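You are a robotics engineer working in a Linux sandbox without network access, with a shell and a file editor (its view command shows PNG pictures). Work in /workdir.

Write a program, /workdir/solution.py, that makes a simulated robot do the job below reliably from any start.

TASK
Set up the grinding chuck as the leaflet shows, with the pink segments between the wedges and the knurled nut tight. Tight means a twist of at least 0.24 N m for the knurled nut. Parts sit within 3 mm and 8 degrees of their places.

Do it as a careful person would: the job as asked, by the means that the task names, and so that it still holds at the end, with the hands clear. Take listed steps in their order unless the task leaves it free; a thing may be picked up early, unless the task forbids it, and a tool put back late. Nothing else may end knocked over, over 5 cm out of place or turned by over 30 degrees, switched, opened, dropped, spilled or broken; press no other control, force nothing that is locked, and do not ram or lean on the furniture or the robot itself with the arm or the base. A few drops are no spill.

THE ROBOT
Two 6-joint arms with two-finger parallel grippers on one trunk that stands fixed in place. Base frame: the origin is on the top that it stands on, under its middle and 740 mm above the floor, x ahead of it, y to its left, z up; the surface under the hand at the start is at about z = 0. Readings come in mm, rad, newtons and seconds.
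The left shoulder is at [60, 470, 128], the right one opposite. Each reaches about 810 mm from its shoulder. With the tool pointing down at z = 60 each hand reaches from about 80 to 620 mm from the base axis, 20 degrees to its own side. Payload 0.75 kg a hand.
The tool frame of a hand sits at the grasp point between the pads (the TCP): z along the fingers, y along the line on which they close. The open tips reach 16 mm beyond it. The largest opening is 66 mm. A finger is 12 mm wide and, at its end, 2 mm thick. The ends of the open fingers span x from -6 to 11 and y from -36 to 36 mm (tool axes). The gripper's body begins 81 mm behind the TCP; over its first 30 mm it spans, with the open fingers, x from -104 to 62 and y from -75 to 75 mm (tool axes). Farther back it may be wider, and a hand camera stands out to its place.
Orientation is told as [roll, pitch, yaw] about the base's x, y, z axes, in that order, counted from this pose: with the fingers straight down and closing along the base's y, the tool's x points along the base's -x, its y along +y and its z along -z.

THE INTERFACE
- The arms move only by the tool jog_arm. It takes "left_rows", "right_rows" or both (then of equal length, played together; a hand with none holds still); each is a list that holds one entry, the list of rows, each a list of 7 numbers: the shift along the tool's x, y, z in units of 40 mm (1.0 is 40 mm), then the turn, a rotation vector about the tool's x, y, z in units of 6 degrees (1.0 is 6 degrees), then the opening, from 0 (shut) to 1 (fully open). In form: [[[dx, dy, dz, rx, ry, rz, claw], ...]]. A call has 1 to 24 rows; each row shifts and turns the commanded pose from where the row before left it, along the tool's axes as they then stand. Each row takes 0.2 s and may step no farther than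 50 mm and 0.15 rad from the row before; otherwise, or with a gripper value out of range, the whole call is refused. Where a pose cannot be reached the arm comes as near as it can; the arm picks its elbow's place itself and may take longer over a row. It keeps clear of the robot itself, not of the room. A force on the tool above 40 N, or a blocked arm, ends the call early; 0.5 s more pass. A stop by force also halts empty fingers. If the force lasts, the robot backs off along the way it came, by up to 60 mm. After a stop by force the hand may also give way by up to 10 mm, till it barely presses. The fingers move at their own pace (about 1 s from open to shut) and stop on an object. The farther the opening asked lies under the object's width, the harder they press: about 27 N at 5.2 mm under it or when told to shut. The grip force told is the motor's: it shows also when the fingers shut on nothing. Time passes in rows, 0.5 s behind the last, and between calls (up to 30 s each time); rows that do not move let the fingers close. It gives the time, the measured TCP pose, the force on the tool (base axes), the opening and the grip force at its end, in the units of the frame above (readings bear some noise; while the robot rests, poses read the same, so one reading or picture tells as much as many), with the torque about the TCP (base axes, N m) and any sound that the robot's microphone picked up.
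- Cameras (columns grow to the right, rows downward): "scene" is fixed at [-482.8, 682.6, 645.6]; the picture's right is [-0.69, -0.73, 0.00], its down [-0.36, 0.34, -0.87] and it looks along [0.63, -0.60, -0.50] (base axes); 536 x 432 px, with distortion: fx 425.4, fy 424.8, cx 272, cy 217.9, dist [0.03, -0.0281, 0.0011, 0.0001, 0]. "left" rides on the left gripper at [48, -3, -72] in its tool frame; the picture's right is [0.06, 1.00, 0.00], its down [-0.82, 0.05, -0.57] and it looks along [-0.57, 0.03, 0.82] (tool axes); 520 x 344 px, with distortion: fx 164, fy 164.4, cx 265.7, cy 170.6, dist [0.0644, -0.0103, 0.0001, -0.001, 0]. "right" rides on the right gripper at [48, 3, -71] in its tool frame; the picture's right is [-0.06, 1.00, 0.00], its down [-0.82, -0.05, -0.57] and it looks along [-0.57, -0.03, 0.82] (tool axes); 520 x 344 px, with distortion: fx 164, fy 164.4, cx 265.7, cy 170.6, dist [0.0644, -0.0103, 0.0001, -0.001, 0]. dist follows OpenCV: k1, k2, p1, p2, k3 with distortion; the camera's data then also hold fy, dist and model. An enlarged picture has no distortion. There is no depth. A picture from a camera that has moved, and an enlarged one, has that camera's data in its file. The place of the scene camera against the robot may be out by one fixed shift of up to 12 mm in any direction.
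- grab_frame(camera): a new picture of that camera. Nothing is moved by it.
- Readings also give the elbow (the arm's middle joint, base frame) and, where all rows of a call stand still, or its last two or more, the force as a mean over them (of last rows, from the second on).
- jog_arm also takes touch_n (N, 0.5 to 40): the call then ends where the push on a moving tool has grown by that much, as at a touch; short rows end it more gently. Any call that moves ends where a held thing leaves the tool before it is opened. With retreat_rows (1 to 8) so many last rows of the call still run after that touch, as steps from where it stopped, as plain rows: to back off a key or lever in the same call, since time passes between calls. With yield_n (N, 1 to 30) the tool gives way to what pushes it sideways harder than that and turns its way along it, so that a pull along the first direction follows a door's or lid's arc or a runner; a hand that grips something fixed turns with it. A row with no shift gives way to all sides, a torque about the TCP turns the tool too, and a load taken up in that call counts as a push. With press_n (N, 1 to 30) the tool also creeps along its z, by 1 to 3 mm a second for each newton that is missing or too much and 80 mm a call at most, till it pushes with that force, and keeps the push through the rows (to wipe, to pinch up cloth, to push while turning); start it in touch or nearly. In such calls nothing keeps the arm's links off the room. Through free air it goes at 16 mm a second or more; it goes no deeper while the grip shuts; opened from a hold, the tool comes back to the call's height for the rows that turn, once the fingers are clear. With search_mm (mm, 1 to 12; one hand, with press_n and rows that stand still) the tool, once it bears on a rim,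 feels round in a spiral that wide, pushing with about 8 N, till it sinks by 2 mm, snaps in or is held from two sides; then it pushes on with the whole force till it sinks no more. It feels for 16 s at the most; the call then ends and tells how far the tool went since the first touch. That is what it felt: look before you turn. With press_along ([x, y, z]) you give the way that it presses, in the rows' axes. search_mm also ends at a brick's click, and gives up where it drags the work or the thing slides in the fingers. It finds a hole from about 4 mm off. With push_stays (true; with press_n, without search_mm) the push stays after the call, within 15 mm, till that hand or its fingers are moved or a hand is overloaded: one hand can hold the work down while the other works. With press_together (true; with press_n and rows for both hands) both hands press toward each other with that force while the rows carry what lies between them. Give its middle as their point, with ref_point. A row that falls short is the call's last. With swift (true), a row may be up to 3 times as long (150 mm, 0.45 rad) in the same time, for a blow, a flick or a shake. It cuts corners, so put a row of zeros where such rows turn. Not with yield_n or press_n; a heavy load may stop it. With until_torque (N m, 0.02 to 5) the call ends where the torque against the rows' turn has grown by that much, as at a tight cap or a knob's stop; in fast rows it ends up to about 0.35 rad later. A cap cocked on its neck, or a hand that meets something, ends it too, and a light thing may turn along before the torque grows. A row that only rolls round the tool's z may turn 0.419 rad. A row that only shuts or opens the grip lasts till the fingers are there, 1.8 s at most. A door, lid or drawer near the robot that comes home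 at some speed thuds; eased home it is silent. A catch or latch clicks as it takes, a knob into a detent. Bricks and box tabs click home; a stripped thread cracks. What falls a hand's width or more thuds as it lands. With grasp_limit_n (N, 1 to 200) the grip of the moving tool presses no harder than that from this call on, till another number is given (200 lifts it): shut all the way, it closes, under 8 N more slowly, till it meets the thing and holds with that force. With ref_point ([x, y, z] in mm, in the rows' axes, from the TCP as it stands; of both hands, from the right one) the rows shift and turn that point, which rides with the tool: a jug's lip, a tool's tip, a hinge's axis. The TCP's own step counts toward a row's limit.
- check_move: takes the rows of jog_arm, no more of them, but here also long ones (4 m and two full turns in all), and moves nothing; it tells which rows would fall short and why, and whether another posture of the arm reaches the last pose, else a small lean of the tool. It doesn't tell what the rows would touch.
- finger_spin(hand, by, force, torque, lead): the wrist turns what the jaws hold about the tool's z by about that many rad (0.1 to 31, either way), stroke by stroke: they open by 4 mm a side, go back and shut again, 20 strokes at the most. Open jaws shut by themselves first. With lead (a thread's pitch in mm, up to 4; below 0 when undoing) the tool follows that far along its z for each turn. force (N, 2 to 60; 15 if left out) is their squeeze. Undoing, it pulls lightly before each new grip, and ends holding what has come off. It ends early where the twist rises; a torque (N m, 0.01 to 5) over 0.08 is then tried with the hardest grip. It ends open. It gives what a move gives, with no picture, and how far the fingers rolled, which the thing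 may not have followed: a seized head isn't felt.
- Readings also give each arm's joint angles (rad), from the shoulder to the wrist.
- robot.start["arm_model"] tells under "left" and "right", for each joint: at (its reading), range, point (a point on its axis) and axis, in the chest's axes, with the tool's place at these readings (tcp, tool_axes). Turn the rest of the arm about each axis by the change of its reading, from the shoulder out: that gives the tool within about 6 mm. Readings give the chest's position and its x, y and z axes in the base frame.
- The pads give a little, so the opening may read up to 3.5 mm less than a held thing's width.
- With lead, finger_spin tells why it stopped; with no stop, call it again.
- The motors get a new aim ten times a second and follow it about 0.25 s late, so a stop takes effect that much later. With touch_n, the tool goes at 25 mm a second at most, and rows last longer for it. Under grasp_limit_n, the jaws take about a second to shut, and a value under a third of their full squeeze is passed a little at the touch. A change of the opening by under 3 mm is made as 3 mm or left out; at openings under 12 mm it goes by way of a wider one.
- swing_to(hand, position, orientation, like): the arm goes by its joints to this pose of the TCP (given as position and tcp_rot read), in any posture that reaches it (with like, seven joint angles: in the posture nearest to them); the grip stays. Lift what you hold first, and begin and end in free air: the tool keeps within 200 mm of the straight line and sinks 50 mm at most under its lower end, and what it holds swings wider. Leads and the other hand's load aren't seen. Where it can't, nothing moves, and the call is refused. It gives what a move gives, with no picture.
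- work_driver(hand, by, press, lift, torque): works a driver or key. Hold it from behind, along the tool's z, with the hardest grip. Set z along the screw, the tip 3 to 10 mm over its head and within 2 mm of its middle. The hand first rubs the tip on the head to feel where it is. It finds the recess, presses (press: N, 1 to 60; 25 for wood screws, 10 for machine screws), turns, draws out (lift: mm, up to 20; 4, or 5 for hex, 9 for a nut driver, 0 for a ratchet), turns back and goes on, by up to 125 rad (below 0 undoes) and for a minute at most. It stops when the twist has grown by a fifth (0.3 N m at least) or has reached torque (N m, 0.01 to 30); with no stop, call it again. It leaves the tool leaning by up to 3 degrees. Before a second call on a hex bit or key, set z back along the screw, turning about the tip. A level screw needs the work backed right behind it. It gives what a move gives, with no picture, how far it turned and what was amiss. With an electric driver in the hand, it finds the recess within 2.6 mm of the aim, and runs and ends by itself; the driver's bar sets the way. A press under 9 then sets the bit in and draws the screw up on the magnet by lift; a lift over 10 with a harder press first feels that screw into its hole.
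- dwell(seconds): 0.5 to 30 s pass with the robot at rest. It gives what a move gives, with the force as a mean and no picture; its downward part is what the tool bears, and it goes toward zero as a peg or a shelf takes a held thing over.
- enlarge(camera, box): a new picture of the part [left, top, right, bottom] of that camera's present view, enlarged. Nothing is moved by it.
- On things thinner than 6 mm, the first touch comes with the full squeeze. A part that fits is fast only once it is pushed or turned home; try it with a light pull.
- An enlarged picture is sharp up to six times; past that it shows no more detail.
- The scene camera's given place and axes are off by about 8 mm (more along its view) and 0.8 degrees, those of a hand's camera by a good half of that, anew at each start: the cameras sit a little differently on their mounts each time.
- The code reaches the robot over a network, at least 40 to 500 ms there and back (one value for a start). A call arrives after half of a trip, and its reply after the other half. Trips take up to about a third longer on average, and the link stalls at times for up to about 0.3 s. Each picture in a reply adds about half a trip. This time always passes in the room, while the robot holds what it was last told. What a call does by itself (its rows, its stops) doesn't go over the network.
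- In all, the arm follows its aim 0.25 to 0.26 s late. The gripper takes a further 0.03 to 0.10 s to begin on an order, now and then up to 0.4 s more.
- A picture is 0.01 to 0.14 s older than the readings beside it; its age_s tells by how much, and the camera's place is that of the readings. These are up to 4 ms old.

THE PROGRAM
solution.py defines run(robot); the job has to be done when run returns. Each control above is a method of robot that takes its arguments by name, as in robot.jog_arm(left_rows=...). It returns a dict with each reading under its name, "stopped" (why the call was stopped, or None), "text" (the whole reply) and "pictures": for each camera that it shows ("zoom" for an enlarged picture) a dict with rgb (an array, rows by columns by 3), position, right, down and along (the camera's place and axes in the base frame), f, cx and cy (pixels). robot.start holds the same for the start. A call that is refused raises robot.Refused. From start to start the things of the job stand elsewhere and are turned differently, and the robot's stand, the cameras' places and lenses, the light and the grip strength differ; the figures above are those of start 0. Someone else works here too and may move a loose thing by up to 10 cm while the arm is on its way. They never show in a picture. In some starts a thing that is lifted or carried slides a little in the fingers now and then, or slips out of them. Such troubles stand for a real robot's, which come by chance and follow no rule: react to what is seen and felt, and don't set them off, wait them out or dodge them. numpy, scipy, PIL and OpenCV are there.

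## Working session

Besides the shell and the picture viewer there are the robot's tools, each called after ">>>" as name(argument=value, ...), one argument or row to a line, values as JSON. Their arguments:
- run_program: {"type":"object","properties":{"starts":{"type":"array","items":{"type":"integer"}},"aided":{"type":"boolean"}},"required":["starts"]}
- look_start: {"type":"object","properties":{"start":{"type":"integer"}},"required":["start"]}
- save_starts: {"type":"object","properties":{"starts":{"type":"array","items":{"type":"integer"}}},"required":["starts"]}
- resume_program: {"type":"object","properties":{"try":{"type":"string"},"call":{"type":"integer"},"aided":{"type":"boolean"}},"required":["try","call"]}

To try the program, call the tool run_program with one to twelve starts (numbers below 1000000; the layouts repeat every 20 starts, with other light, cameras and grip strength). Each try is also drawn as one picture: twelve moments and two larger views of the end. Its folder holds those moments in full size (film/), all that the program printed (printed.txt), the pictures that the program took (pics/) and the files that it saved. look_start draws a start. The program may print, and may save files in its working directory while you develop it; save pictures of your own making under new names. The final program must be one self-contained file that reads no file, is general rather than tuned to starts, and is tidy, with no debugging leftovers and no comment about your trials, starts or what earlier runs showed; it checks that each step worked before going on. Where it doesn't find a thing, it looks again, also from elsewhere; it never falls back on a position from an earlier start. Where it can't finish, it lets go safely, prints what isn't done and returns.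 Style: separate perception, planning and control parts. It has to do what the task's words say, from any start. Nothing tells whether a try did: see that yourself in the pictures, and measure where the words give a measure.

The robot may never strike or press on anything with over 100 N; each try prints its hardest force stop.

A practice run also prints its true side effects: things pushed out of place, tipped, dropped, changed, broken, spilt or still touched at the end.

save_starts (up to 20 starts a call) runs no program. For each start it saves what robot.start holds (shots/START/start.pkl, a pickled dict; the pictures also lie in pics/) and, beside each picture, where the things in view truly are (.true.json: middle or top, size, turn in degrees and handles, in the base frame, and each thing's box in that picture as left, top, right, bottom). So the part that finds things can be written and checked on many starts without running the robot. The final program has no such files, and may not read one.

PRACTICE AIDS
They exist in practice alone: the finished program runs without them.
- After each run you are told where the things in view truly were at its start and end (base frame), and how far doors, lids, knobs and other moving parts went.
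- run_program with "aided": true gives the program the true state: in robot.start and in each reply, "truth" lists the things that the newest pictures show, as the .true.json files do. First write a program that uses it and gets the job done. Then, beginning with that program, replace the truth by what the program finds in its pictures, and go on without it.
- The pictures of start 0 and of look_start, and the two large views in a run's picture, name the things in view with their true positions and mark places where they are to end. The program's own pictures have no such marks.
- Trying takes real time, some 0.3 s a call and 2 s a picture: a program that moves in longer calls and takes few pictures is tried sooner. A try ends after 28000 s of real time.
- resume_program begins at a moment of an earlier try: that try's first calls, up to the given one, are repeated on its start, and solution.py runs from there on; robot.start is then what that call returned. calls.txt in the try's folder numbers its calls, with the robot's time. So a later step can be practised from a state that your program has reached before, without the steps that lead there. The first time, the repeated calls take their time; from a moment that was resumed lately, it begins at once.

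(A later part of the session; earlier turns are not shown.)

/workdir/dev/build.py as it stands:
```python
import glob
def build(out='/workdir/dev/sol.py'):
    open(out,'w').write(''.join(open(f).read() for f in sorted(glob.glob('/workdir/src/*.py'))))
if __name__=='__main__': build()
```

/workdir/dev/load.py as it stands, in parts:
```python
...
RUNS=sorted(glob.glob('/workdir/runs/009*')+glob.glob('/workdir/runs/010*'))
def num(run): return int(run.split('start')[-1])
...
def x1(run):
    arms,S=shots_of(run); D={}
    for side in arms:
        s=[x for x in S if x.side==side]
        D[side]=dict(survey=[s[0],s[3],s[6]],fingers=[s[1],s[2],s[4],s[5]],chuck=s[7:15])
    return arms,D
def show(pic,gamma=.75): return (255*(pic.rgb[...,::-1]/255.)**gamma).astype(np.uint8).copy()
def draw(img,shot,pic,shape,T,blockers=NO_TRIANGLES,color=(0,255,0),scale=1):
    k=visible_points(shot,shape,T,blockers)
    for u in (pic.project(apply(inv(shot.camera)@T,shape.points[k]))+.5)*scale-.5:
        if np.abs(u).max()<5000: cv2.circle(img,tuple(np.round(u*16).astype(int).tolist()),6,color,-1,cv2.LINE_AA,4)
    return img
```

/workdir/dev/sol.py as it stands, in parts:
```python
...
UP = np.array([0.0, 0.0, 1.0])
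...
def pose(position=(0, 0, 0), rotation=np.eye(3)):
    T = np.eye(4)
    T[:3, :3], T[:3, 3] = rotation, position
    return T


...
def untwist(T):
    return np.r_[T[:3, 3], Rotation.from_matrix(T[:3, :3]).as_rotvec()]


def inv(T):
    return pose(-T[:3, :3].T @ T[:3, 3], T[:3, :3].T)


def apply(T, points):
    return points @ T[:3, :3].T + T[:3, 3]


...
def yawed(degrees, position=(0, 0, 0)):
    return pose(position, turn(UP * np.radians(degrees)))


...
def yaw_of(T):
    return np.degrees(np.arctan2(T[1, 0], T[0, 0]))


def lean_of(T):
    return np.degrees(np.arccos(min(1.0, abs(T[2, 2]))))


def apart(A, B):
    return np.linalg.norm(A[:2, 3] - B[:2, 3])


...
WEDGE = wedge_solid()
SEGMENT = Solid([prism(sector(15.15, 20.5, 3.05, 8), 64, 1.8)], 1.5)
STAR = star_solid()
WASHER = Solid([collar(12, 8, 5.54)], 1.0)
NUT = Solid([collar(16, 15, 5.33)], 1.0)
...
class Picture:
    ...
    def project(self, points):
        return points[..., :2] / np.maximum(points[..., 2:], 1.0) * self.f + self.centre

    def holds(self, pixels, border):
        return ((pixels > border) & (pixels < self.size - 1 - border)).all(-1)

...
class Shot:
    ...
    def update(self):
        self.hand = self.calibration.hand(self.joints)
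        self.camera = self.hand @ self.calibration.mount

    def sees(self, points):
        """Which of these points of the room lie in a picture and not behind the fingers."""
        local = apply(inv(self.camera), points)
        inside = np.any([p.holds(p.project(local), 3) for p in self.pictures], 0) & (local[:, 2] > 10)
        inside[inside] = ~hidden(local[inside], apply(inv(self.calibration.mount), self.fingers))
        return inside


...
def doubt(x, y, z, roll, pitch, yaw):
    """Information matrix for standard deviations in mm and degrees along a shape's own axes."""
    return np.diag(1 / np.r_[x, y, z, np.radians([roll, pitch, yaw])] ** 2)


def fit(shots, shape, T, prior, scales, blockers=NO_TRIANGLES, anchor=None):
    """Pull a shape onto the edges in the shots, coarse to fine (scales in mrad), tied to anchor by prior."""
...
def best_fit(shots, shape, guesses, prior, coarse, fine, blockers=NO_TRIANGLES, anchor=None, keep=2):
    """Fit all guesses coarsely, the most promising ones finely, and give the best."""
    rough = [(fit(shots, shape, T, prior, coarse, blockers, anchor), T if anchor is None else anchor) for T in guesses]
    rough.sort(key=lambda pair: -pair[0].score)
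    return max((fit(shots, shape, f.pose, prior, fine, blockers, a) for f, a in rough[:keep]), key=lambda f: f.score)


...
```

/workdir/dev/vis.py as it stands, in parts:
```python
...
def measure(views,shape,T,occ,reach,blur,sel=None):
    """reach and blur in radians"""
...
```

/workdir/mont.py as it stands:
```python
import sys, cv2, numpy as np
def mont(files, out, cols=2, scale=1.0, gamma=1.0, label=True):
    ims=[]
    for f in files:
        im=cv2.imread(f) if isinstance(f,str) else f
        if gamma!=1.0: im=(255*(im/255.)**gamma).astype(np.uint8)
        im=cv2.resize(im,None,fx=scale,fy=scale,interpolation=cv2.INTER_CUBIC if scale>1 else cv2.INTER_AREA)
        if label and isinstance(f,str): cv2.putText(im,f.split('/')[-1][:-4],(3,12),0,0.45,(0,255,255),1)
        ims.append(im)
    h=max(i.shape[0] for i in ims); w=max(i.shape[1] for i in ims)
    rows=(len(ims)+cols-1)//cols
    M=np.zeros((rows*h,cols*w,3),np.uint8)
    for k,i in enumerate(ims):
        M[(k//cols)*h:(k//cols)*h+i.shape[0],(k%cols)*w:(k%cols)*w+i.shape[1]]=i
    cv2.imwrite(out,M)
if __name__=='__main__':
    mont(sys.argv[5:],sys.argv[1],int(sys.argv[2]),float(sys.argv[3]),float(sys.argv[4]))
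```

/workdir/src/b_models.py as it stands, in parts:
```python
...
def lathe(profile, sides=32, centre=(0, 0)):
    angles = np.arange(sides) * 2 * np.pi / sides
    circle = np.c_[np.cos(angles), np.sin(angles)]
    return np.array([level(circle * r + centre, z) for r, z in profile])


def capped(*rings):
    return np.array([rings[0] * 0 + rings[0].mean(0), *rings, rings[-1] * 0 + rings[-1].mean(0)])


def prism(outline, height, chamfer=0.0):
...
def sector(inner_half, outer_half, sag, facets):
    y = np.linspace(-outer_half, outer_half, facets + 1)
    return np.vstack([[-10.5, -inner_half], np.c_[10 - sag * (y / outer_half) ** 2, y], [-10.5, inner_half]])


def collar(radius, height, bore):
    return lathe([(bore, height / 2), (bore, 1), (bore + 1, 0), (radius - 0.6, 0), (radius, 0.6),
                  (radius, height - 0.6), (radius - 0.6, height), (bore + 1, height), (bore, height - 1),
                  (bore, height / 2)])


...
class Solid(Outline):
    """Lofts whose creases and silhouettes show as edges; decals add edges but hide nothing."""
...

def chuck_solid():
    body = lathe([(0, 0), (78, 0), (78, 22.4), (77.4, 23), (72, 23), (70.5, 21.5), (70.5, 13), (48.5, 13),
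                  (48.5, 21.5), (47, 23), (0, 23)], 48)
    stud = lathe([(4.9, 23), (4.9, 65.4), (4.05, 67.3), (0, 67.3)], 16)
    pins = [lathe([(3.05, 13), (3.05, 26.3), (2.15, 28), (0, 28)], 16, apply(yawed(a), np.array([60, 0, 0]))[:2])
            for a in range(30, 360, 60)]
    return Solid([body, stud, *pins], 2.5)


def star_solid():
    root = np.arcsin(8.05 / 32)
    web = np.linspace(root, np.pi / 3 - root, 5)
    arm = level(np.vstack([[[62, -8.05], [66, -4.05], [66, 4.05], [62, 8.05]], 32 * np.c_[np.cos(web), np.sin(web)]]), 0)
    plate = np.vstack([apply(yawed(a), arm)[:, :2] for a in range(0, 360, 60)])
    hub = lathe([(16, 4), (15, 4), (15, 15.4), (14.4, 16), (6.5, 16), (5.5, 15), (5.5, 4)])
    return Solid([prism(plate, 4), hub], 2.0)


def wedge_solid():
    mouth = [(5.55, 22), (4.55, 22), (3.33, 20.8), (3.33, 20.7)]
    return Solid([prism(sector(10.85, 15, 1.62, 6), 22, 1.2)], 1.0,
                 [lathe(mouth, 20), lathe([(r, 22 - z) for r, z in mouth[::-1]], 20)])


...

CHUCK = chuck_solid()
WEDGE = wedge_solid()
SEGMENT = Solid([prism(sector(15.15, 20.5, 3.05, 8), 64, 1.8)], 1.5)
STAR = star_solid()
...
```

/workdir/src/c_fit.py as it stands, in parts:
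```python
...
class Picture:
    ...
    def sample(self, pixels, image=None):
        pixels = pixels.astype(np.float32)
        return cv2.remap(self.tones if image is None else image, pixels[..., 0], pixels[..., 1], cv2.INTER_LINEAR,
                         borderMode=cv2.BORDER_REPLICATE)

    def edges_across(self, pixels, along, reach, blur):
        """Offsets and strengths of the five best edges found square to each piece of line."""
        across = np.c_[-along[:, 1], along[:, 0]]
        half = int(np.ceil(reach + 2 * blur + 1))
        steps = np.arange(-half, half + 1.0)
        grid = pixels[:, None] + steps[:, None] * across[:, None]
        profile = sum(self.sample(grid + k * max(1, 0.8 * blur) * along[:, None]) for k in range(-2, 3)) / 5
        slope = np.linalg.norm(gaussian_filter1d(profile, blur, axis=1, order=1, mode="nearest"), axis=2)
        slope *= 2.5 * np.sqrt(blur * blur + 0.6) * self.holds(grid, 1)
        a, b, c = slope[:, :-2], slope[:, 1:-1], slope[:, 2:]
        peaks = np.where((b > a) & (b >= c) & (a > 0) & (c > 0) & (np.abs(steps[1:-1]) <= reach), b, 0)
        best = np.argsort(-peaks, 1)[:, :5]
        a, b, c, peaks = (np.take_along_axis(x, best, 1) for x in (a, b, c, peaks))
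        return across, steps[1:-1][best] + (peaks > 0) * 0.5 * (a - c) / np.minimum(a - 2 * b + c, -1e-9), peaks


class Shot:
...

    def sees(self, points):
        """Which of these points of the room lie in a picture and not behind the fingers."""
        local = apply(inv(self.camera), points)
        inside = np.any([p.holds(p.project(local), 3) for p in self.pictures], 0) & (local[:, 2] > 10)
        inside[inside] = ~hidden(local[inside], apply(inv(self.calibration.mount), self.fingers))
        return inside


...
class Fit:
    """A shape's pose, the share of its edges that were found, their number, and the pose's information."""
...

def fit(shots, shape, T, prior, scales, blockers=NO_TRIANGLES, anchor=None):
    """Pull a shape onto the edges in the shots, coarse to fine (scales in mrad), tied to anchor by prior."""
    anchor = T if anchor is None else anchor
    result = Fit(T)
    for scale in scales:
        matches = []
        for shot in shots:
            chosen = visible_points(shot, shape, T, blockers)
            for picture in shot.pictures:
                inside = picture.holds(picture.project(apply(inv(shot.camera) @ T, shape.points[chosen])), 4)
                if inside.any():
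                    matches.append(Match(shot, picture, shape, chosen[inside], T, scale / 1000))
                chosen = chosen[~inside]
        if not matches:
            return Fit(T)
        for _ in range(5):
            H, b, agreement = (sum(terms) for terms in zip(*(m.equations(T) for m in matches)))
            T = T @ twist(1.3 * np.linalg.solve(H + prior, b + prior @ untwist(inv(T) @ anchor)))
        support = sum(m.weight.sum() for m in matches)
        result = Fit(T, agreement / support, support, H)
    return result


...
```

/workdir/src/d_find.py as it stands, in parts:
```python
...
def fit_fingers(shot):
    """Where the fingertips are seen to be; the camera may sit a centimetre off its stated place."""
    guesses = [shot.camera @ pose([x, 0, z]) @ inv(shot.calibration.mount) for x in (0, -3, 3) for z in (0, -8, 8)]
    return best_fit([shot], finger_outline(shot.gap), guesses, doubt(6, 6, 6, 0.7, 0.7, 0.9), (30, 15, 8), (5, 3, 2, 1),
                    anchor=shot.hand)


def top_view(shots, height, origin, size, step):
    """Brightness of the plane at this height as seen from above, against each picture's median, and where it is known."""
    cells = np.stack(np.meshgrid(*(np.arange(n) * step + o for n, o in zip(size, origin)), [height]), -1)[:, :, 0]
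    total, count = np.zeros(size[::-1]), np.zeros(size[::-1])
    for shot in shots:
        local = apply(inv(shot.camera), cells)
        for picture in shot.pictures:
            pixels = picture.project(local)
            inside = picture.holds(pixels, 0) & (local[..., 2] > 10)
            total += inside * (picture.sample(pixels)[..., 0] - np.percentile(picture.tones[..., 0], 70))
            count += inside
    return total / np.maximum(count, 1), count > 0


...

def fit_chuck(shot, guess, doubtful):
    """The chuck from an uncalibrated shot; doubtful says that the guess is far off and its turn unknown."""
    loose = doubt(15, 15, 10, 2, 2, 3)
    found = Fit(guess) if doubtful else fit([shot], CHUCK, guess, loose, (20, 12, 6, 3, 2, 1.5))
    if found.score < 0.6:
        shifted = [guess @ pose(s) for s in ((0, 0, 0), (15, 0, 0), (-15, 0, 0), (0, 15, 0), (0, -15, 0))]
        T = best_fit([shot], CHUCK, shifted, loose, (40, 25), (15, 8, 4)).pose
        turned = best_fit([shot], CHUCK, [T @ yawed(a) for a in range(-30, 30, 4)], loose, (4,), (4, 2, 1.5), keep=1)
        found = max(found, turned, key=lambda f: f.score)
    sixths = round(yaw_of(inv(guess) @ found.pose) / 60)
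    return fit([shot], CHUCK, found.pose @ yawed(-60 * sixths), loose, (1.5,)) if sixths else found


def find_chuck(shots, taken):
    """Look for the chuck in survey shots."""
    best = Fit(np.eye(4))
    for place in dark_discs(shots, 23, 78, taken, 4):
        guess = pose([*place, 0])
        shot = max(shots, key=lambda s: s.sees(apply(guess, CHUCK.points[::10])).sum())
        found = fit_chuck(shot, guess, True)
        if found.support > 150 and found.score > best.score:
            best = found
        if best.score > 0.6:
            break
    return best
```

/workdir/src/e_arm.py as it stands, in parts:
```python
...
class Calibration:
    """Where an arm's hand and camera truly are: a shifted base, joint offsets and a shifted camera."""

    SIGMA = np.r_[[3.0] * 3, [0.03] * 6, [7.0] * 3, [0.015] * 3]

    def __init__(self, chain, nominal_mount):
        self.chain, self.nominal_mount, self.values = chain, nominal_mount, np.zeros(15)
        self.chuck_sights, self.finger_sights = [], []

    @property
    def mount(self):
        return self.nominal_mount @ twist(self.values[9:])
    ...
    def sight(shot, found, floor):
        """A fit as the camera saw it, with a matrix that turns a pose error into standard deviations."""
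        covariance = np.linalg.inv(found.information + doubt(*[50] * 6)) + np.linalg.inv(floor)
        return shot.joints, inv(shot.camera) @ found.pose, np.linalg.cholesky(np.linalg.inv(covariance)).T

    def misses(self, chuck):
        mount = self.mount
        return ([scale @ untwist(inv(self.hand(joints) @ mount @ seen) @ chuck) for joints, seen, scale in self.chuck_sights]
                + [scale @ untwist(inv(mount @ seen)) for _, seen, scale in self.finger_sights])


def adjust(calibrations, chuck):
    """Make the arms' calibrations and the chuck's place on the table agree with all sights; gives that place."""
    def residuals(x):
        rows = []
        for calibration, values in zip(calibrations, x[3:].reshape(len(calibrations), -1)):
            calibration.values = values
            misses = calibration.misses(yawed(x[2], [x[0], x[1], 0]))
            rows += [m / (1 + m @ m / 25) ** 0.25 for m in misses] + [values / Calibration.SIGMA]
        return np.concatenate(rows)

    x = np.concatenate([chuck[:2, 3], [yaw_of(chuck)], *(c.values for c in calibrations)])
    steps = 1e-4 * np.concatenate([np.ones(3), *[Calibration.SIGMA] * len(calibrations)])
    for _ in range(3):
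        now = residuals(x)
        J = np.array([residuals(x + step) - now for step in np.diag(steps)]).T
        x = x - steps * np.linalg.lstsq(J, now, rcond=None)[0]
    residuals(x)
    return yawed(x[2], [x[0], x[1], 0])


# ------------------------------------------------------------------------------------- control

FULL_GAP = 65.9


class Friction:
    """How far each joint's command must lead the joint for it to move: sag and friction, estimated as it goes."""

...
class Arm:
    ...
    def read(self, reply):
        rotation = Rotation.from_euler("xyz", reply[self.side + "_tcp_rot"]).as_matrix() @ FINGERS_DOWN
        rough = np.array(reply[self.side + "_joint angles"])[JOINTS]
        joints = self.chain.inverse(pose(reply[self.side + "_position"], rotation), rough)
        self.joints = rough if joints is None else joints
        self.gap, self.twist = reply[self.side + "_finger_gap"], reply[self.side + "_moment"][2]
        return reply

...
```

```bash
cd /workdir && python3 - <<'E'
p='src/e_arm.py'; s=open(p).read()
i=s.index('def adjust'); j=s.index('# ------------------------------------------------------------------------------------- control')
s=s[:i]+'''def adjust(calibrations, chuck):
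    """Make the arms' calibrations and the chuck's place on the table agree with all sights; gives that place."""
    def residuals(x):
        rows = []
        for calibration, values in zip(calibrations, x[3:].reshape(len(calibrations), -1)):
            calibration.values = values
            rows += calibration.misses(yawed(x[2], [x[0], x[1], 0]))
        return np.array(rows)

    x = np.concatenate([chuck[:2, 3], [yaw_of(chuck)], *(c.values for c in calibrations)])
    sigma = np.concatenate([[100, 100, 30], *[Calibration.SIGMA] * len(calibrations)])
    for _ in range(4):
        now = residuals(x)
        J = np.array([residuals(x + step) - now for step in np.diag(1e-5 * sigma)]) / 1e-5
        weights = np.ones((len(now), 1))
        for _ in range(8):
            A = (J * weights).reshape(len(x), -1)
            step = np.linalg.solve(A @ J.reshape(len(x), -1).T + np.eye(len(x)), -A @ now.ravel() - np.r_[0, 0, 0, (x / sigma)[3:]])
            weights = 1 / (1 + ((now + np.tensordot(step, J, 1)) ** 2).sum(1, keepdims=True) / 25)
        x = x + step * sigma
        if np.abs(step).max() < 0.1:
            break
    residuals(x)
    return yawed(x[2], [x[0], x[1], 0])


'''+s[j:]
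s=s.replace("SIGMA = np.r_[[3.0] * 3, [0.03] * 6, [7.0] * 3, [0.015] * 3]","SIGMA = np.r_[[2.0] * 3, 0.015, 0.01, 0.008, 0.045, 0.03, 0.045, [6.0] * 3, [0.012] * 3]")
open(p,'w').write(s)
p='src/b_models.py'; s=open(p).read()
i=s.index('def chuck_solid'); j=s.index('def star_solid')
s=s[:i]+'''def pin_lofts():
    return [lathe([(3.05, 13), (3.05, 26.3), (2.15, 28), (0, 28)], 16, apply(yawed(a), np.array([60, 0, 0]))[:2])
            for a in range(30, 360, 60)]


def chuck_solid():
    body = lathe([(0, 0), (78, 0), (78, 22.4), (77.4, 23), (72, 23), (70.5, 21.5), (70.5, 13), (48.5, 13),
                  (48.5, 21.5), (47, 23), (0, 23)], 48)
    return Solid([body, lathe([(4.9, 23), (4.9, 65.4), (4.05, 67.3), (0, 67.3)], 16), *pin_lofts()], 2.5)


'''+s[j:]
s=s.replace("CHUCK = chuck_solid()\n","CHUCK = chuck_solid()\nPINS = Solid(pin_lofts(), 1.0)\n")
open(p,'w').write(s)
p='src/d_find.py'; s=open(p).read()
i=s.index('def fit_chuck'); j=s.index('def find_chuck')
s=s[:i]+'''def fit_chuck_roughly(shot, guess):
    """The chuck's place, but not its turn, from a shot that is not yet calibrated."""
    loose = doubt(15, 15, 10, 2, 2, 1)
    found = fit([shot], CHUCK, guess, loose, (20, 12, 6, 3, 2))
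    if found.score < 0.62:
        shifted = [guess @ pose(s) for s in ((0, 0, 0), (15, 0, 0), (-15, 0, 0), (0, 15, 0), (0, -15, 0))]
        found = max(found, best_fit([shot], CHUCK, shifted, loose, (40, 25), (15, 8, 4, 2)), key=lambda f: f.score)
    return found


def turn_to_pins(shots, chuck):
    """The chuck's pose turned so that its pins are where the shots show them."""
    guesses = [chuck @ yawed(a) for a in range(-30, 30, 3)]
    return best_fit(shots, PINS, guesses, doubt(0.1, 0.1, 0.1, 0.02, 0.02, 2), (5,), (4, 2)).pose


'''+s[j:]
s=s.replace("fit_chuck(shot, guess, True)","fit_chuck_roughly(shot, guess)").replace("if best.score > 0.6:","if best.score > 0.55:")
open(p,'w').write(s)
E
cat > dev/u3.py <<'E'
from load import *
for run in RUNS:
    arms,D=x1(run); C=None; done=[]
    for side in D:
        a=arms[side]; c=a.calibration; t=time.time()
        for s in D[side]['fingers']:
            f=fit_fingers(s)
            if f.score>.8: c.finger_sights.append(c.sight(s,f,doubt(.3,.3,.5,.2,.2,.2)))
        adjust([c],np.eye(4))
        for s in D[side]['survey']: s.update()
        P=find_chuck(D[side]['survey'],[(np.zeros(2),110),(np.array([60,470]),170),(np.array([60,-470]),170)])
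        sc=[]; G=pose([*P.pose[:2,3],0]) if C is None else C; S=D[side]['chuck']
        for i,s in enumerate(S):
            s.update(); f=fit_chuck_roughly(s,G); sc.append(f.score)
            if f.score>.5:
                c.chuck_sights.append(c.sight(s,f,doubt(.4,.4,.4,.15,.15,30))); G=adjust([c],G)
        for s in S: s.update()
        G=turn_to_pins(S[::2],G); c.chuck_sights=[]; s2=[]
        for s in S:
            f=fit([s],CHUCK,G,doubt(3,3,3,1,1,2),(6,3,2,1.5)); s2.append(f.score)
            c.chuck_sights.append(c.sight(s,f,doubt(.25,.25,.25,.07,.07,.1)))
        done.append(c); C=adjust(done,G)
        print(num(run),side[0],round(P.score,2),round(min(sc),2),round(min(s2),2),len(c.finger_sights),np.array([np.linalg.norm(m) for m in c.misses(C)]).round(1),round(time.time()-t,1),C[:2,3],round(yaw_of(C),2))
    pickle.dump((C,{s:(a.calibration.values,a.calibration.chuck_sights,a.calibration.finger_sights) for s,a in arms.items()}),open(f'dev/cal_{num(run)}.pkl','wb'))
E
python3 dev/u3.py
```

```text
1 r 0.66 0.69 0.69 3 [1.2 1.5 1.1 0.6 1.8 1.3 1.6 1.5 0.9 1.4 1. ] 1.9 [178.45  -1.22] -0.16
1 l 0.6 0.68 0.68 4 [1.8 0.7 1.4 1.8 1.8 2.6 1.  1.7 0.7 0.9 1.2 0.8] 2.9 [168.58   1.62] 0.98
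3 r 0.64 0.7 0.7 3 [1.4 1.3 2.5 1.1 2.1 2.2 1.3 1.7 0.8 1.  1.1] 1.8 [161.12   4.41] 0.47
3 l 0.6 0.68 0.68 4 [1.2 0.9 1.7 0.9 0.5 1.1 1.5 1.1 1.  1.2 1.3 1.2] 2.5 [165.64   2.24] -0.03
22 r 0.54 0.62 0.62 4 [2.8 0.9 1.9 1.2 1.5 3.4 1.1 1.3 0.8 0.9 1.5 0.9] 3.4 [169.07  -1.41] -0.19
22 l 0.56 0.6 0.6 4 [1.  2.3 3.3 1.2 1.2 1.7 1.9 1.7 1.  1.3 1.1 1.1] 3.3 [170.73   0.08] -0.34
25 r 0.57 0.66 0.67 4 [1.2 1.4 1.2 1.2 1.1 1.2 1.1 0.8 0.8 1.3 1.4 0.9] 2.1 [171.05  -2.71] -0.36
25 l 0.64 0.7 0.7 4 [1.2 1.2 1.2 0.9 1.  0.8 0.7 0.8 1.1 1.3 1.3 0.9] 3.0 [166.64   0.26] 0.19
26 r 0.68 0.73 0.73 4 [1.7 2.1 4.  0.9 2.  1.5 2.  1.8 1.  1.5 1.6 1. ] 2.0 [151.87   4.15] 0.05
26 l 0.65 0.72 0.72 4 [1.6 1.2 4.2 1.6 0.8 1.5 2.3 1.  1.6 1.8 1.8 1.7] 3.1 [163.58   0.55] -1.27
27 r 0.64 0.7 0.71 2 [1.1 0.9 1.6 1.3 1.3 2.4 1.  1.8 1.5 1. ] 2.0 [158.77   2.18] 0.34
27 l 0.64 0.7 0.74 4 [1.4 1.  1.2 1.7 0.8 1.5 1.1 1.2 0.9 1.5 1.5 0.9] 2.5 [160.26   0.21] 0.17
29 r 0.61 0.68 0.71 4 [1.9 1.8 3.2 1.5 2.6 2.8 2.9 2.1 1.1 1.4 1.6 1.4] 2.3 [174.33  -6.64] -0.95
29 l 0.66 0.71 0.73 4 [2.2 1.5 2.  0.8 1.3 2.5 2.9 1.8 0.9 1.3 1.5 1.1] 3.4 [163.12  -0.31] 0.44
30 r 0.7 0.67 0.7 3 [1.5 2.  1.  0.5 1.5 1.1 2.4 1.2 1.3 1.6 1.7] 2.0 [165.85 -50.43] 0.18
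30 l 0.74 0.67 0.67 4 [1.7 0.7 1.4 1.7 1.7 1.2 0.7 0.4 0.8 0.9 1.2 0.8] 2.8 [163.41 -50.17] 0.48
34 r 0.65 0.72 0.75 2 [1.6 1.6 1.2 1.  0.6 2.3 0.9 1.5 0.8 1.7] 2.0 [152.26   4.06] 1.09
34 l 0.64 0.69 0.69 4 [1.4 2.1 1.6 2.5 1.6 1.1 4.4 1.3 0.6 1.5 1.6 0.7] 2.6 [156.07   0.82] 0.65
35 r 0.61 0.68 0.69 4 [1.4 1.  0.9 1.1 0.7 1.3 1.4 1.  1.  1.3 1.4 1. ] 2.5 [171.28  -1.96] -0.5
35 l 0.65 0.69 0.73 3 [1.4 0.9 1.4 0.9 0.5 1.8 0.8 0.5 1.2 1.3 1.3] 2.8 [166.33   0.44] 0.14
37 r 0.6 0.69 0.69 4 [0.9 1.1 1.5 0.7 0.6 1.1 1.5 1.  0.7 1.  1.2 0.9] 2.2 [164.89  -0.11] -0.02
37 l 0.6 0.69 0.72 4 [0.9 1.  2.2 0.7 1.3 0.8 1.5 0.8 0.8 1.1 1.3 0.9] 2.4 [163.18  -0.37] 0.17
38 r 0.58 0.67 0.67 4 [1.4 0.6 2.9 1.4 0.5 1.2 1.  0.6 0.7 0.8 1.1 0.7] 2.3 [160.02  -0.77] -0.64
38 l 0.6 0.69 0.69 4 [0.9 0.7 1.2 0.9 1.1 1.4 1.3 0.4 0.9 1.2 1.3 1.1] 2.4 [162.97   0.05] -0.9
```

```bash
cd /workdir && cat >> dev/load.py <<'E'
SH={'steel wedge':WEDGE,'grinding segment':SEGMENT,'star clamp':STAR,'thick washer':WASHER,'knurled nut':NUT}
def run_truth(run):
    log,_=pickle.load(open(run+'/log.pkl','rb')); T={}
    for _,_,r in log:
        if isinstance(r,dict):
            for t in r.get('truth') or []: T[t['name'],tuple(np.round(np.array(t['centre'])/8))]=t
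    return list(T.values())
def calibrated(run):
    arms,D=x1(run); C,V=pickle.load(open(f'/workdir/dev/cal_{num(run)}.pkl','rb'))
    for s,a in arms.items():
        a.calibration.values=V[s][0]
        for L in D[s].values():
            for x in L: x.update()
    T=run_truth(run); ch=[t for t in T if t['name']=='chuck body'][0]
    W=C@inv(pose([*ch['centre'][:2],0]))
    return arms,D,C,[(t['name'],W@yawed(t['yaw'],[*t['centre'][:2],0]),t) for t in T]
E
cat > dev/u4.py <<'E'
from load import *
col={k:[] for k in SH}; err={k:[] for k in SH}
for run in RUNS:
    arms,D,C,T=calibrated(run)
    print(num(run),[(t['name'],t['centre'],t['size'],t['yaw']) for n,_,t in T if n not in SH])
    for side in D:
        for s in D[side]['survey']:
            for n,P,t in T:
                if n not in SH or s.sees(apply(P,SH[n].corners)).mean()<1: continue
                f=fit([s],SH[n],P,doubt(5,5,4,.5,.5,5),(12,8,4,2,1.5)); e=untwist(inv(P)@f.pose)
                err[n].append(np.r_[f.score,f.pose[:3,3]-P[:3,3],np.degrees(e[5])])
                for p in s.pictures:
                    u=p.project(apply(inv(s.camera)@f.pose,SH[n].triangles))
                    if not p.holds(u,0).all(): continue
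                    m=np.zeros(p.rgb.shape[:2],np.uint8)
                    for tri in u: cv2.fillConvexPoly(m,np.round(tri).astype(np.int32),1)
                    m=cv2.erode(m,np.ones((3,3)))>0; ring=(cv2.dilate(m*np.uint8(1),np.ones((61,61)))>0)&~(cv2.dilate(m*np.uint8(1),np.ones((21,21)))>0)
                    wood=np.median(p.tones[ring],0); col[n].append(np.r_[np.median(p.tones[m],0)-wood,wood,np.median(p.tones[m],0)])
for n in SH:
    print(n,len(err[n])); print(' err',np.percentile(err[n],[0,10,50,90,100],axis=0).T.tolist().__repr__()[:0],*np.percentile(err[n],[0,10,50,90,100],axis=0).T); print(' col',*np.percentile(col[n],[0,10,50,90,100],axis=0).T[[0,1,2,4,5,7,8]])
E
python3 dev/u4.py
```

```text
1 [('punch case', [25.0, -695.0, 9.0], [125.0, 42.0, 17.0], -2.0), ('chuck body', [165.0, 0.0, 34.0], [156.0, 156.0, 68.0], -90.0)]
3 [('leaflet', [372.0, 2.0, 133.0], [420.0, 193.0, 265.0], -90.0), ('chuck body', [165.0, 0.0, 34.0], [156.0, 156.0, 68.0], -90.0)]
22 [('leaflet', [376.0, -49.0, 133.0], [420.0, 193.0, 265.0], -87.0), ('chuck body', [165.0, 0.0, 34.0], [156.0, 156.0, 68.0], -90.0)]
25 [('leaflet', [378.0, -114.0, 133.0], [420.0, 193.0, 265.0], -87.0), ('chuck body', [165.0, 0.0, 34.0], [156.0, 156.0, 68.0], -90.0)]
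26 [('chuck body', [165.0, 0.0, 34.0], [156.0, 156.0, 68.0], -90.0), ('leaflet', [391.0, 17.0, 133.0], [420.0, 193.0, 265.0], -91.0)]
27 [('leaflet', [371.0, -43.0, 133.0], [420.0, 193.0, 265.0], -91.0), ('chuck body', [165.0, 0.0, 34.0], [156.0, 156.0, 68.0], -90.0)]
29 [('leaflet', [372.0, -10.0, 133.0], [420.0, 193.0, 265.0], -92.0), ('punch case', [25.0, -695.0, 9.0], [125.0, 42.0, 17.0], -2.0), ('chuck body', [165.0, 0.0, 34.0], [156.0, 156.0, 68.0], -90.0)]
30 [('leaflet', [369.0, -131.0, 133.0], [420.0, 193.0, 265.0], -87.0), ('chuck body', [165.0, -50.0, 34.0], [156.0, 156.0, 68.0], -90.0)]
34 [('leaflet', [385.0, -12.0, 133.0], [420.0, 193.0, 265.0], -94.0), ('chuck body', [165.0, 0.0, 34.0], [156.0, 156.0, 68.0], -90.0)]
35 [('leaflet', [384.0, -20.0, 133.0], [420.0, 193.0, 265.0], -92.0), ('chuck body', [165.0, 0.0, 34.0], [156.0, 156.0, 68.0], -90.0)]
37 [('leaflet', [390.0, 18.0, 133.0], [420.0, 193.0, 265.0], -89.0), ('chuck body', [165.0, 0.0, 34.0], [156.0, 156.0, 68.0], -90.0), ('punch case', [25.0, -695.0, 9.0], [125.0, 42.0, 17.0], -2.0)]
38 [('leaflet', [387.0, 30.0, 133.0], [420.0, 193.0, 265.0], -88.0), ('chuck body', [165.0, 0.0, 34.0], [156.0, 156.0, 68.0], -90.0)]
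steel wedge 65
 err  [0.36 0.43 0.58 0.68 0.76] [-2.93 -1.11  0.13  1.33  3.29] [-2.73 -1.26 -0.08  1.24  2.04] [-3.92 -2.71 -1.34  0.72  3.41] [-1.66 -1.1  -0.03  0.63  1.63]
 col [0.07 0.23 0.42 0.57 0.7 ] [-0.46 -0.43 -0.39 -0.33 -0.3 ] [-0.01  0.02  0.04  0.05  0.09] [0.2  0.3  0.38 0.46 0.49] [-0.09 -0.06 -0.02  0.01  0.03] [-0.13 -0.08 -0.01  0.06  0.08] [-0.02 -0.01  0.02  0.04  0.05]
grinding segment 54
 err  [0.62 0.65 0.69 0.77 0.81] [-2.69 -0.55  0.59  1.87  3.5 ] [-1.97 -0.81  0.06  0.84  2.45] [-1.39 -0.81 -0.03  1.64  2.2 ] [-0.57 -0.35 -0.02  0.5   0.87]
 col [-0.01  0.24  0.46  0.65  0.77] [-0.16 -0.11 -0.05 -0.    0.06] [0.2  0.23 0.27 0.29 0.3 ] [0.04 0.19 0.31 0.4  0.48] [-0.1  -0.06 -0.01  0.01  0.03] [-0.05  0.14  0.27  0.37  0.45] [0.16 0.19 0.25 0.29 0.3 ]
star clamp 5
 err  [0.7  0.71 0.75 0.77 0.78] [-1.42 -0.98  0.2   0.75  1.08] [-1.59 -1.07 -0.25  0.9   1.12] [0.23 0.29 0.44 1.12 1.3 ] [-0.24 -0.14  0.25  0.34  0.39]
 col [-0.28 -0.27 -0.25 -0.24 -0.23] [0.52 0.52 0.53 0.53 0.53] [0.5  0.5  0.51 0.51 0.52] [0.31 0.32 0.33 0.33 0.34] [-0.07 -0.06 -0.04 -0.01 -0.01] [0.84 0.84 0.85 0.86 0.87] [0.45 0.45 0.47 0.49 0.5 ]
thick washer 12
 err  [0.5  0.55 0.64 0.68 0.68] [-1.68 -1.55  0.17  1.89  2.07] [-2.96 -1.72 -0.5   0.55  1.84] [0.17 0.65 1.77 3.77 4.33] [-0.51 -0.46 -0.12  0.21  0.26]
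 col [-0.6  -0.59 -0.57 -0.41 -0.4 ] [-0.46 -0.45 -0.41 -0.38 -0.35] [0.06 0.06 0.07 0.08 0.08] [0.21 0.3  0.4  0.46 0.5 ] [-0.07 -0.07 -0.02  0.    0.02] [-0.17 -0.08 -0.04  0.03  0.06] [-0.    0.    0.04  0.07  0.08]
knurled nut 12
 err  [0.55 0.56 0.61 0.68 0.69] [-2.13 -0.97 -0.35 -0.05  0.46] [-2.94 -1.12 -0.43  0.67  0.76] [2.18 2.73 4.27 4.9  5.56] [-0.31 -0.06  0.13  0.42  0.57]
 col [-0.13 -0.12  0.02  0.12  0.18] [0.75 0.83 0.91 1.   1.  ] [-0.47 -0.45 -0.42 -0.38 -0.37] [0.27 0.32 0.38 0.43 0.49] [-0.08 -0.08 -0.03  0.01  0.01] [1.2  1.24 1.27 1.36 1.37] [-0.54 -0.51 -0.45 -0.4  -0.38]
```

```bash
cd /workdir && python3 - <<'E'
p='src/b_models.py'; s=open(p).read()
i=s.index('CHUCK = chuck_solid()')
s=s[:i]+'''def resting(solid, down):
    """The pose of a part that lies at the origin with this direction of its own downward."""
    rotation = Rotation.align_vectors([-UP], [down])[0].as_matrix()
    corners = solid.corners @ rotation.T
    middle = rotation @ (UP * solid.corners[:, 2].max() / 2)
    return pose([-middle[0], -middle[1], -corners[:, 2].min()], rotation)


class Kind:
    """A sort of part. It stands on its own z = 0; repeat is the turn in degrees after which it looks the same."""

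    def __init__(self, name, solid, colour, repeat, other_faces=()):
        self.name, self.solid, self.colour, self.repeat = name, solid, colour, repeat
        self.height = solid.corners[:, 2].max()
        self.radius = np.linalg.norm(solid.corners[:, :2], axis=1).max()
        self.middle = UP * self.height / 2
        self.standing = [yawed(a) for a in range(0, max(repeat, 1), 15)]
        self.fallen = [yawed(a) @ resting(solid, face) for face in other_faces for a in range(0, 360, 15)]


# Colours are offsets from the table's wood in a picture's two chroma tones.
COLOURS = {"wood": (0, 0), "grey": (-0.39, 0.05), "pink": (-0.05, 0.27), "red": (0.53, 0.51), "brass": (0.9, -0.42)}
CHUCK = chuck_solid()
PINS = Solid(pin_lofts(), 1.0)
WEDGE = Kind("steel wedge", wedge_solid(), "grey", 360, [(-1, 0, 0), (1, 0, 0), (-0.215, 0.977, 0)])
SEGMENT = Kind("pink segment", Solid([prism(sector(15.15, 20.5, 3.05, 8), 64, 1.8)], 1.5), "pink", 360,
               [(-1, 0, 0), (1, 0, 0), (-0.293, 0.956, 0)])
STAR = Kind("star clamp", star_solid(), "red", 60, [(0, 0, 1)])
WASHER = Kind("thick washer", Solid([collar(12, 8, 5.54)], 1.0), "grey", 0)
NUT = Kind("knurled nut", Solid([collar(16, 15, 5.33)], 1.0), "brass", 0)
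KINDS = (WEDGE, SEGMENT, STAR, WASHER, NUT)
TIP = 16.85

# The leaflet is a folded card; its frame lies in the middle of its front edge, x pointing away from the reader.
LEAFLET_SECTION = np.array([[0, 0], [193, 0], [134, 265.0]])
LEAFLET_HALF = 210
LEAFLET = Solid([capped(*(np.insert(LEAFLET_SECTION, 1, y, axis=1) for y in (LEAFLET_HALF, -LEAFLET_HALF)))], 6)
'''
open(p,'w').write(s)
p='src/c_fit.py'; s=open(p).read()
s=s.replace('''def fit(shots, shape''','''def table_doubt(T, sideways, height, lean, yaw):
    """The same for standard deviations along and about the room's axes, of a shape at T."""
    axes = np.kron(np.eye(2), T[:3, :3])
    return axes.T @ doubt(sideways, sideways, height, lean, lean, yaw) @ axes


def fit(shots, shape''')
s=s.replace('''    def edges_across(''','''    def silhouette(self, triangles):
        """Mask of what these triangles, given in the camera's frame, cover."""
        mask = np.zeros(self.size[::-1], np.uint8)
        for corners in self.project(triangles[(triangles[..., 2] > 5).all(1)]):
            cv2.fillConvexPoly(mask, np.round(corners * 8).astype(np.int32), 1, shift=3)
        return mask

    def edges_across(''')
s=s.replace('''    def sees(self''','''    def on_plane(self, picture, pixel, height):
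        """The point of the level plane at this height that a pixel shows."""
        ray = self.camera[:3, :3] @ np.r_[(pixel - picture.centre) / picture.f, 1]
        return self.camera[:3, 3] + ray * (height - self.camera[2, 3]) / min(ray[2], -0.05)

    def sees(self''')
open(p,'w').write(s)
p='src/d_find.py'; s=open(p).read()
i=s.index('def top_view'); j=s.index('def fit_chuck_roughly')
s=s[:i]+'''def wood_colour(shots):
    """The commonest chroma in these shots."""
    chroma = np.vstack([p.tones[::6, ::6, 1:].reshape(-1, 2) for shot in shots for p in shot.pictures])
    warm = chroma[chroma[:, 0] > np.percentile(chroma[:, 0], 35)]
    return np.median(warm, 0)


def colour_shares(picture, wood):
    """For each colour, how much each pixel has of it, from 0 to 1."""
    chroma = cv2.GaussianBlur(picture.tones[..., 1:], (0, 0), 1.0)
    near = np.linalg.norm(chroma - wood, axis=2) < 0.12
    chroma = chroma - (np.median(chroma[near], 0) if near.mean() > 0.05 else wood)
    cost = np.array([((chroma - np.float32(offset)) ** 2).sum(2) for offset in COLOURS.values()]) / 0.03
    belief = np.exp(cost.min(0) - cost)
    return dict(zip(COLOURS, belief / belief.sum(0)))


class TopView:
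    """Some measure of the pictures, laid out on a level plane and seen from above."""

    ORIGIN, STEP, SIZE = np.array([-100, -500]), 3, (230, 334)

    def __init__(self, shots, height, measure):
        cells = np.stack(np.meshgrid(*(np.arange(n) * self.STEP + o for n, o in zip(self.SIZE, self.ORIGIN)), [height]), -1)[:, :, 0]
        total, count = np.zeros(self.SIZE[::-1]), np.zeros(self.SIZE[::-1])
        for shot in shots:
            local = apply(inv(shot.camera), cells)
            for picture in shot.pictures:
                pixels = picture.project(local)
                inside = picture.holds(pixels, 0) & (local[..., 2] > 10)
                total += inside * picture.sample(pixels, measure(shot, picture).astype(np.float32))
                count += inside
        self.values, self.known = total / np.maximum(count, 1), (count > 0) * 1.0
        self.y, self.x = np.mgrid[-85:86, -85:86] * self.STEP

    def contrast(self, inside, outside):
        """For each place, the mean under one mask of (x, y) less that under another, discounted where unseen."""
        shares, means = [], []
        for mask in (inside, outside):
            share, total = (cv2.filter2D(image, -1, mask / mask.sum(), borderType=cv2.BORDER_CONSTANT)
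                            for image in (self.known, self.values))
            shares.append(share)
            means.append(total / (share + 1e-3))
        return (means[0] - means[1]) * np.minimum(1, 2.5 * np.minimum(*shares))

    def peak(self, merit):
        return np.r_[self.ORIGIN + self.STEP * np.array(np.unravel_index(merit.argmax(), merit.shape)[::-1]), 0]

    def strike_out(self, merit, centre, radius):
        cv2.circle(merit, [int(v) for v in (centre[:2] - self.ORIGIN) / self.STEP], int(radius / self.STEP), -1, -1)


'''+s[j:]
i=s.index('def find_chuck')
s=s[:i]+'''def find_chuck(shots, taken):
    """Try the places that look most like a dark disc, outside the taken circles; None if none is the chuck."""
    view = TopView(shots, 23, lambda _, p: p.tones[..., 0] < np.percentile(p.tones[..., 0], 70) - 0.4)
    distance = np.hypot(view.x, view.y)
    merit = view.contrast(distance < 72, (distance > 86) & (distance < 101))
    for centre, radius in taken:
        view.strike_out(merit, centre, radius)
    for _ in range(4):
        guess = pose(view.peak(merit))
        view.strike_out(merit, guess[:3, 3], 45)
        shot = max(shots, key=lambda s: s.sees(apply(guess, CHUCK.points[::10])).sum())
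        found = fit_chuck_roughly(shot, guess)
        if found.support > 150 and found.score > 0.42:
            return pose([*found.pose[:2, 3], 0])
    return None


def find_leaflet(shots, woods):
    """The leaflet's pose, from where its long front edge and its corners cover the wood; None if it isn't seen."""
    view = TopView(shots, 0, lambda shot, p: 1 - colour_shares(p, woods[shot.calibration])["wood"])
    best = (0.5, None)
    for yaw in range(-40, 41, 2):
        x, y = np.tensordot(yawed(-yaw)[:2, :2], [view.x, view.y], 1)
        front = view.contrast((x > 0) & (x < 15) & (abs(y) < LEAFLET_HALF), (x < 0) & (x > -15) & (abs(y) < LEAFLET_HALF))
        beyond = (abs(y) - LEAFLET_HALF) / 25
        ends = view.contrast((x > 0) & (x < 15) & (beyond < 0) & (beyond > -1), (abs(x) < 15) & (beyond > 0) & (beyond < 1))
        merit = (2 * front + ends) / 3
        if merit.max() > best[0]:
            best = (merit.max(), yawed(yaw, view.peak(merit)))
    return best[1] if best[1] is None else fit(shots, LEAFLET, best[1], doubt(3, 3, 0.3, 0.1, 0.1, 1), (8, 4, 3)).pose


def outline_guesses(shot, picture, share, kind, seed, rests):
    """Poses in which a part would cover the patch of its colour round a seed pixel, best first, with their merit."""
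    to_camera, guesses = inv(shot.camera), []
    for rest in rests:
        height = apply(rest, kind.middle)[2]
        T = pose(shot.on_plane(picture, seed, height) - UP * height) @ rest
        corners = picture.project(apply(to_camera @ T, kind.solid.corners)) - seed
        half = int(min(np.abs(corners).max(), 200)) + 7
        shape = np.zeros((2 * half + 1,) * 2, np.uint8)
        if kind is STAR:
            for triangle in picture.project(apply(to_camera @ T, kind.solid.triangles)) - seed:
                cv2.fillConvexPoly(shape, np.round(triangle + half).astype(np.int32), 1)
        else:
            cv2.fillConvexPoly(shape, cv2.convexHull(np.round(corners + half).astype(np.int32)), 1)
        band = np.ones((9, 9), np.uint8)
        rim, outside = shape - cv2.erode(shape, band), cv2.dilate(shape, band) - shape
        kernel = 0.5 * shape / shape.sum() + 0.5 * rim / rim.sum() - 0.7 * outside / outside.sum()
        reach = int(0.6 * half)
        patch = cv2.getRectSubPix(share, (2 * (half + reach) + 1,) * 2, seed.tolist())
        _, merit, _, place = cv2.minMaxLoc(cv2.matchTemplate(patch, kernel.astype(np.float32), cv2.TM_CCORR))
        guesses.append((merit, pose(shot.on_plane(picture, seed + place - reach, height) - UP * height) @ rest))
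    return sorted(guesses, key=lambda guess: -guess[0])


def fit_loose_part(shot, kind, guesses, blockers):
    fits = [fit([shot], kind.solid, T, table_doubt(T, 5, 2, 0.5, 8), (12, 7, 4), blockers) for T in guesses]
    fits = sorted(fits, key=lambda f: -f.score)[:2]
    return max((fit([shot], kind.solid, f.pose, table_doubt(f.pose, 2, 1, 0.5, 3), (2.5, 1.5), blockers) for f in fits),
               key=lambda f: f.score)


def find_parts(shot, wood, blockers, kinds=KINDS):
    """The loose parts that a shot shows whole, apart from what the blockers' triangles cover: (kind, fit) pairs."""
    to_camera, found = inv(shot.camera), []
    for picture in shot.pictures:
        pixels_per_mm = picture.f[0] / shot.camera[2, 3]
        covered = picture.silhouette(apply(to_camera, np.vstack([blockers, apply(shot.hand, shot.fingers)])))
        for colour, share in colour_shares(picture, wood).items():
            candidates = [kind for kind in kinds if kind.colour == colour]
            share = (share * (1 - covered)).astype(np.float32)
            patch = cv2.morphologyEx((share > 0.5).astype(np.uint8), cv2.MORPH_CLOSE, np.ones((5, 5)))
            if colour == "grey":
                broad = (cv2.distanceTransform(patch, cv2.DIST_L2, 3) < 32 * pixels_per_mm).astype(np.uint8)
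                patch &= cv2.distanceTransform(broad, cv2.DIST_L2, 3) > 34 * pixels_per_mm
            while candidates:
                _, depth, _, seed = cv2.minMaxLoc(cv2.distanceTransform(np.pad(patch, 1), cv2.DIST_L2, 3)[1:-1, 1:-1])
                if depth < 4.5 * pixels_per_mm:
                    break
                kind, result = identify(shot, picture, share, candidates, np.array(seed, float), blockers)
                cv2.circle(patch, seed, int(1.5 * depth) + 1, 0, -1)
                if kind:
                    patch &= 1 - cv2.dilate(picture.silhouette(apply(to_camera @ result.pose, kind.solid.triangles)), np.ones((7, 7)))
                    if shot.sees(apply(result.pose, kind.solid.corners)).mean() > 0.85:
                        found.append((kind, result))
    return found


def identify(shot, picture, share, kinds, seed, blockers):
    """Which of these kinds the patch round a seed pixel is, standing or else fallen, and its fit."""
    best = (None, Fit(None, 0.38))
    for fallen in (False, True):
        for kind in kinds:
            guesses = outline_guesses(shot, picture, share, kind, seed, kind.fallen if fallen else kind.standing)
            guesses = [T for merit, T in guesses[:6] if merit > 0.55]
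            result = fit_loose_part(shot, kind, guesses, blockers) if guesses else Fit(None)
            if result.score > best[1].score + 0.05 * fallen:
                best = (kind, result)
        if best[1].score > 0.55:
            break
    return best
'''
open(p,'w').write(s)
E
sed -i "s/^SH=.*/SH={'steel wedge':WEDGE,'grinding segment':SEGMENT,'star clamp':STAR,'thick washer':WASHER,'knurled nut':NUT}/" dev/load.py
cat > dev/u5.py <<'E'
from load import *
ims=[]; bad=[]; TP={k:[] for k in KINDS}
for run in RUNS:
    arms,D,C,T=calibrated(run); t=time.time()
    S=D['left']['survey']+D['right']['survey']; woods={a.calibration:wood_colour(D[s]['survey']) for s,a in arms.items()}
    L=find_leaflet(S,woods); tl=[P@yawed(90)@pose([-96.5,0,0]) for n,P,_ in T if n=='leaflet']
    print(num(run),*woods.values(),'leaflet',(untwist(inv(tl[0])@L)[[0,1,5]]*[1,1,57.3] if tl else L[:2,3]),round(time.time()-t,1),end=' '); t=time.time()
    if len(ims)<8:
        for s in(S[1],S[4]):
            p=max(s.pictures,key=lambda p:p.holds(p.project(apply(inv(s.camera)@L,LEAFLET.points)),0).sum()); ims.append(draw(show(p),s,p,LEAFLET,L))
    B=np.vstack([apply(L,LEAFLET.triangles),apply(C,CHUCK.triangles)]); seen=set(); miss=[]
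    for s in S:
        got=set()
        for kind,f in find_parts(s,woods[s.calibration],B):
            d,i=min((apart(f.pose,P),i) for i,(n,P,_) in enumerate(T) if SH.get(n) is kind); y=(yaw_of(inv(T[i][1])@f.pose)+kind.repeat/2)%max(kind.repeat,1)-kind.repeat/2
            if d<6 and lean_of(f.pose)<5 and abs(y)<8: seen.add(i); got.add(i); TP[kind].append(f.score)
            else:
                print('\n   FALSE',kind.name,f.pose[:3,3],round(f.score,2),round(d),round(y),round(lean_of(f.pose)),end=' ')
                p=max(s.pictures,key=lambda p:p.holds(p.project(apply(inv(s.camera)@f.pose,kind.solid.points)),0).sum()); bad.append(draw(show(p),s,p,kind.solid,f.pose))
        miss+=[(n,P[:2,3].round()) for i,(n,P,_) in enumerate(T) if n in SH and i not in got and s.sees(apply(P,SH[n].solid.corners)).mean()>.95]
    print(len(seen),'missed in view',miss,round(time.time()-t,1))
for k in TP: print(k.name,np.percentile(TP[k],[0,10,50,90]))
mont(ims[:4]+bad[:12],'v/a.png',4,.9)
E
python3 dev/u5.py
```

```text
1 [ 0.39 -0.07] [ 0.32 -0.06] leaflet [194.03 483.59] 1.6 13 missed in view [('star clamp', array([245., 350.])), ('grinding segment', array([161., 136.]))] 30.2
3 [ 0.39 -0.02] [0.32 0.01] leaflet [ -0.26 484.11   9.8 ] 1.7 14 missed in view [('star clamp', array([310., 347.]))] 32.6
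22 [ 0.35 -0.07] [ 0.47 -0.03] leaflet [ 1.61  0.94 -0.38] 1.7 10 missed in view [('grinding segment', array([ 30., 207.])), ('grinding segment', array([168., 191.])), ('grinding segment', array([146., 259.]))] 14.5
25 [ 0.25 -0.  ] [ 0.23 -0.02] leaflet [1.66 0.55 0.07] 1.8 15 missed in view [] 10.3
26 [0.4  0.01] [ 0.41 -0.01] leaflet [0.93 1.64 0.6 ] 1.7 11 missed in view [('star clamp', array([204., 263.]))] 13.3Traceback (most recent call last):
  File "/workdir/dev/u5.py", line 7, in <module>
    print(num(run),*woods.values(),'leaflet',(untwist(inv(tl[0])@L)[[0,1,5]]*[1,1,57.3] if tl else L[:2,3]),round(time.time()-t,1),end=' '); t=time.time()
                                                      ~~~~~~~~~~^~
ValueError: matmul: Input operand 1 does not have enough dimensions (has 0, gufunc core with signature (n?,k),(k,m?)->(n?,m?) requires 1)
```

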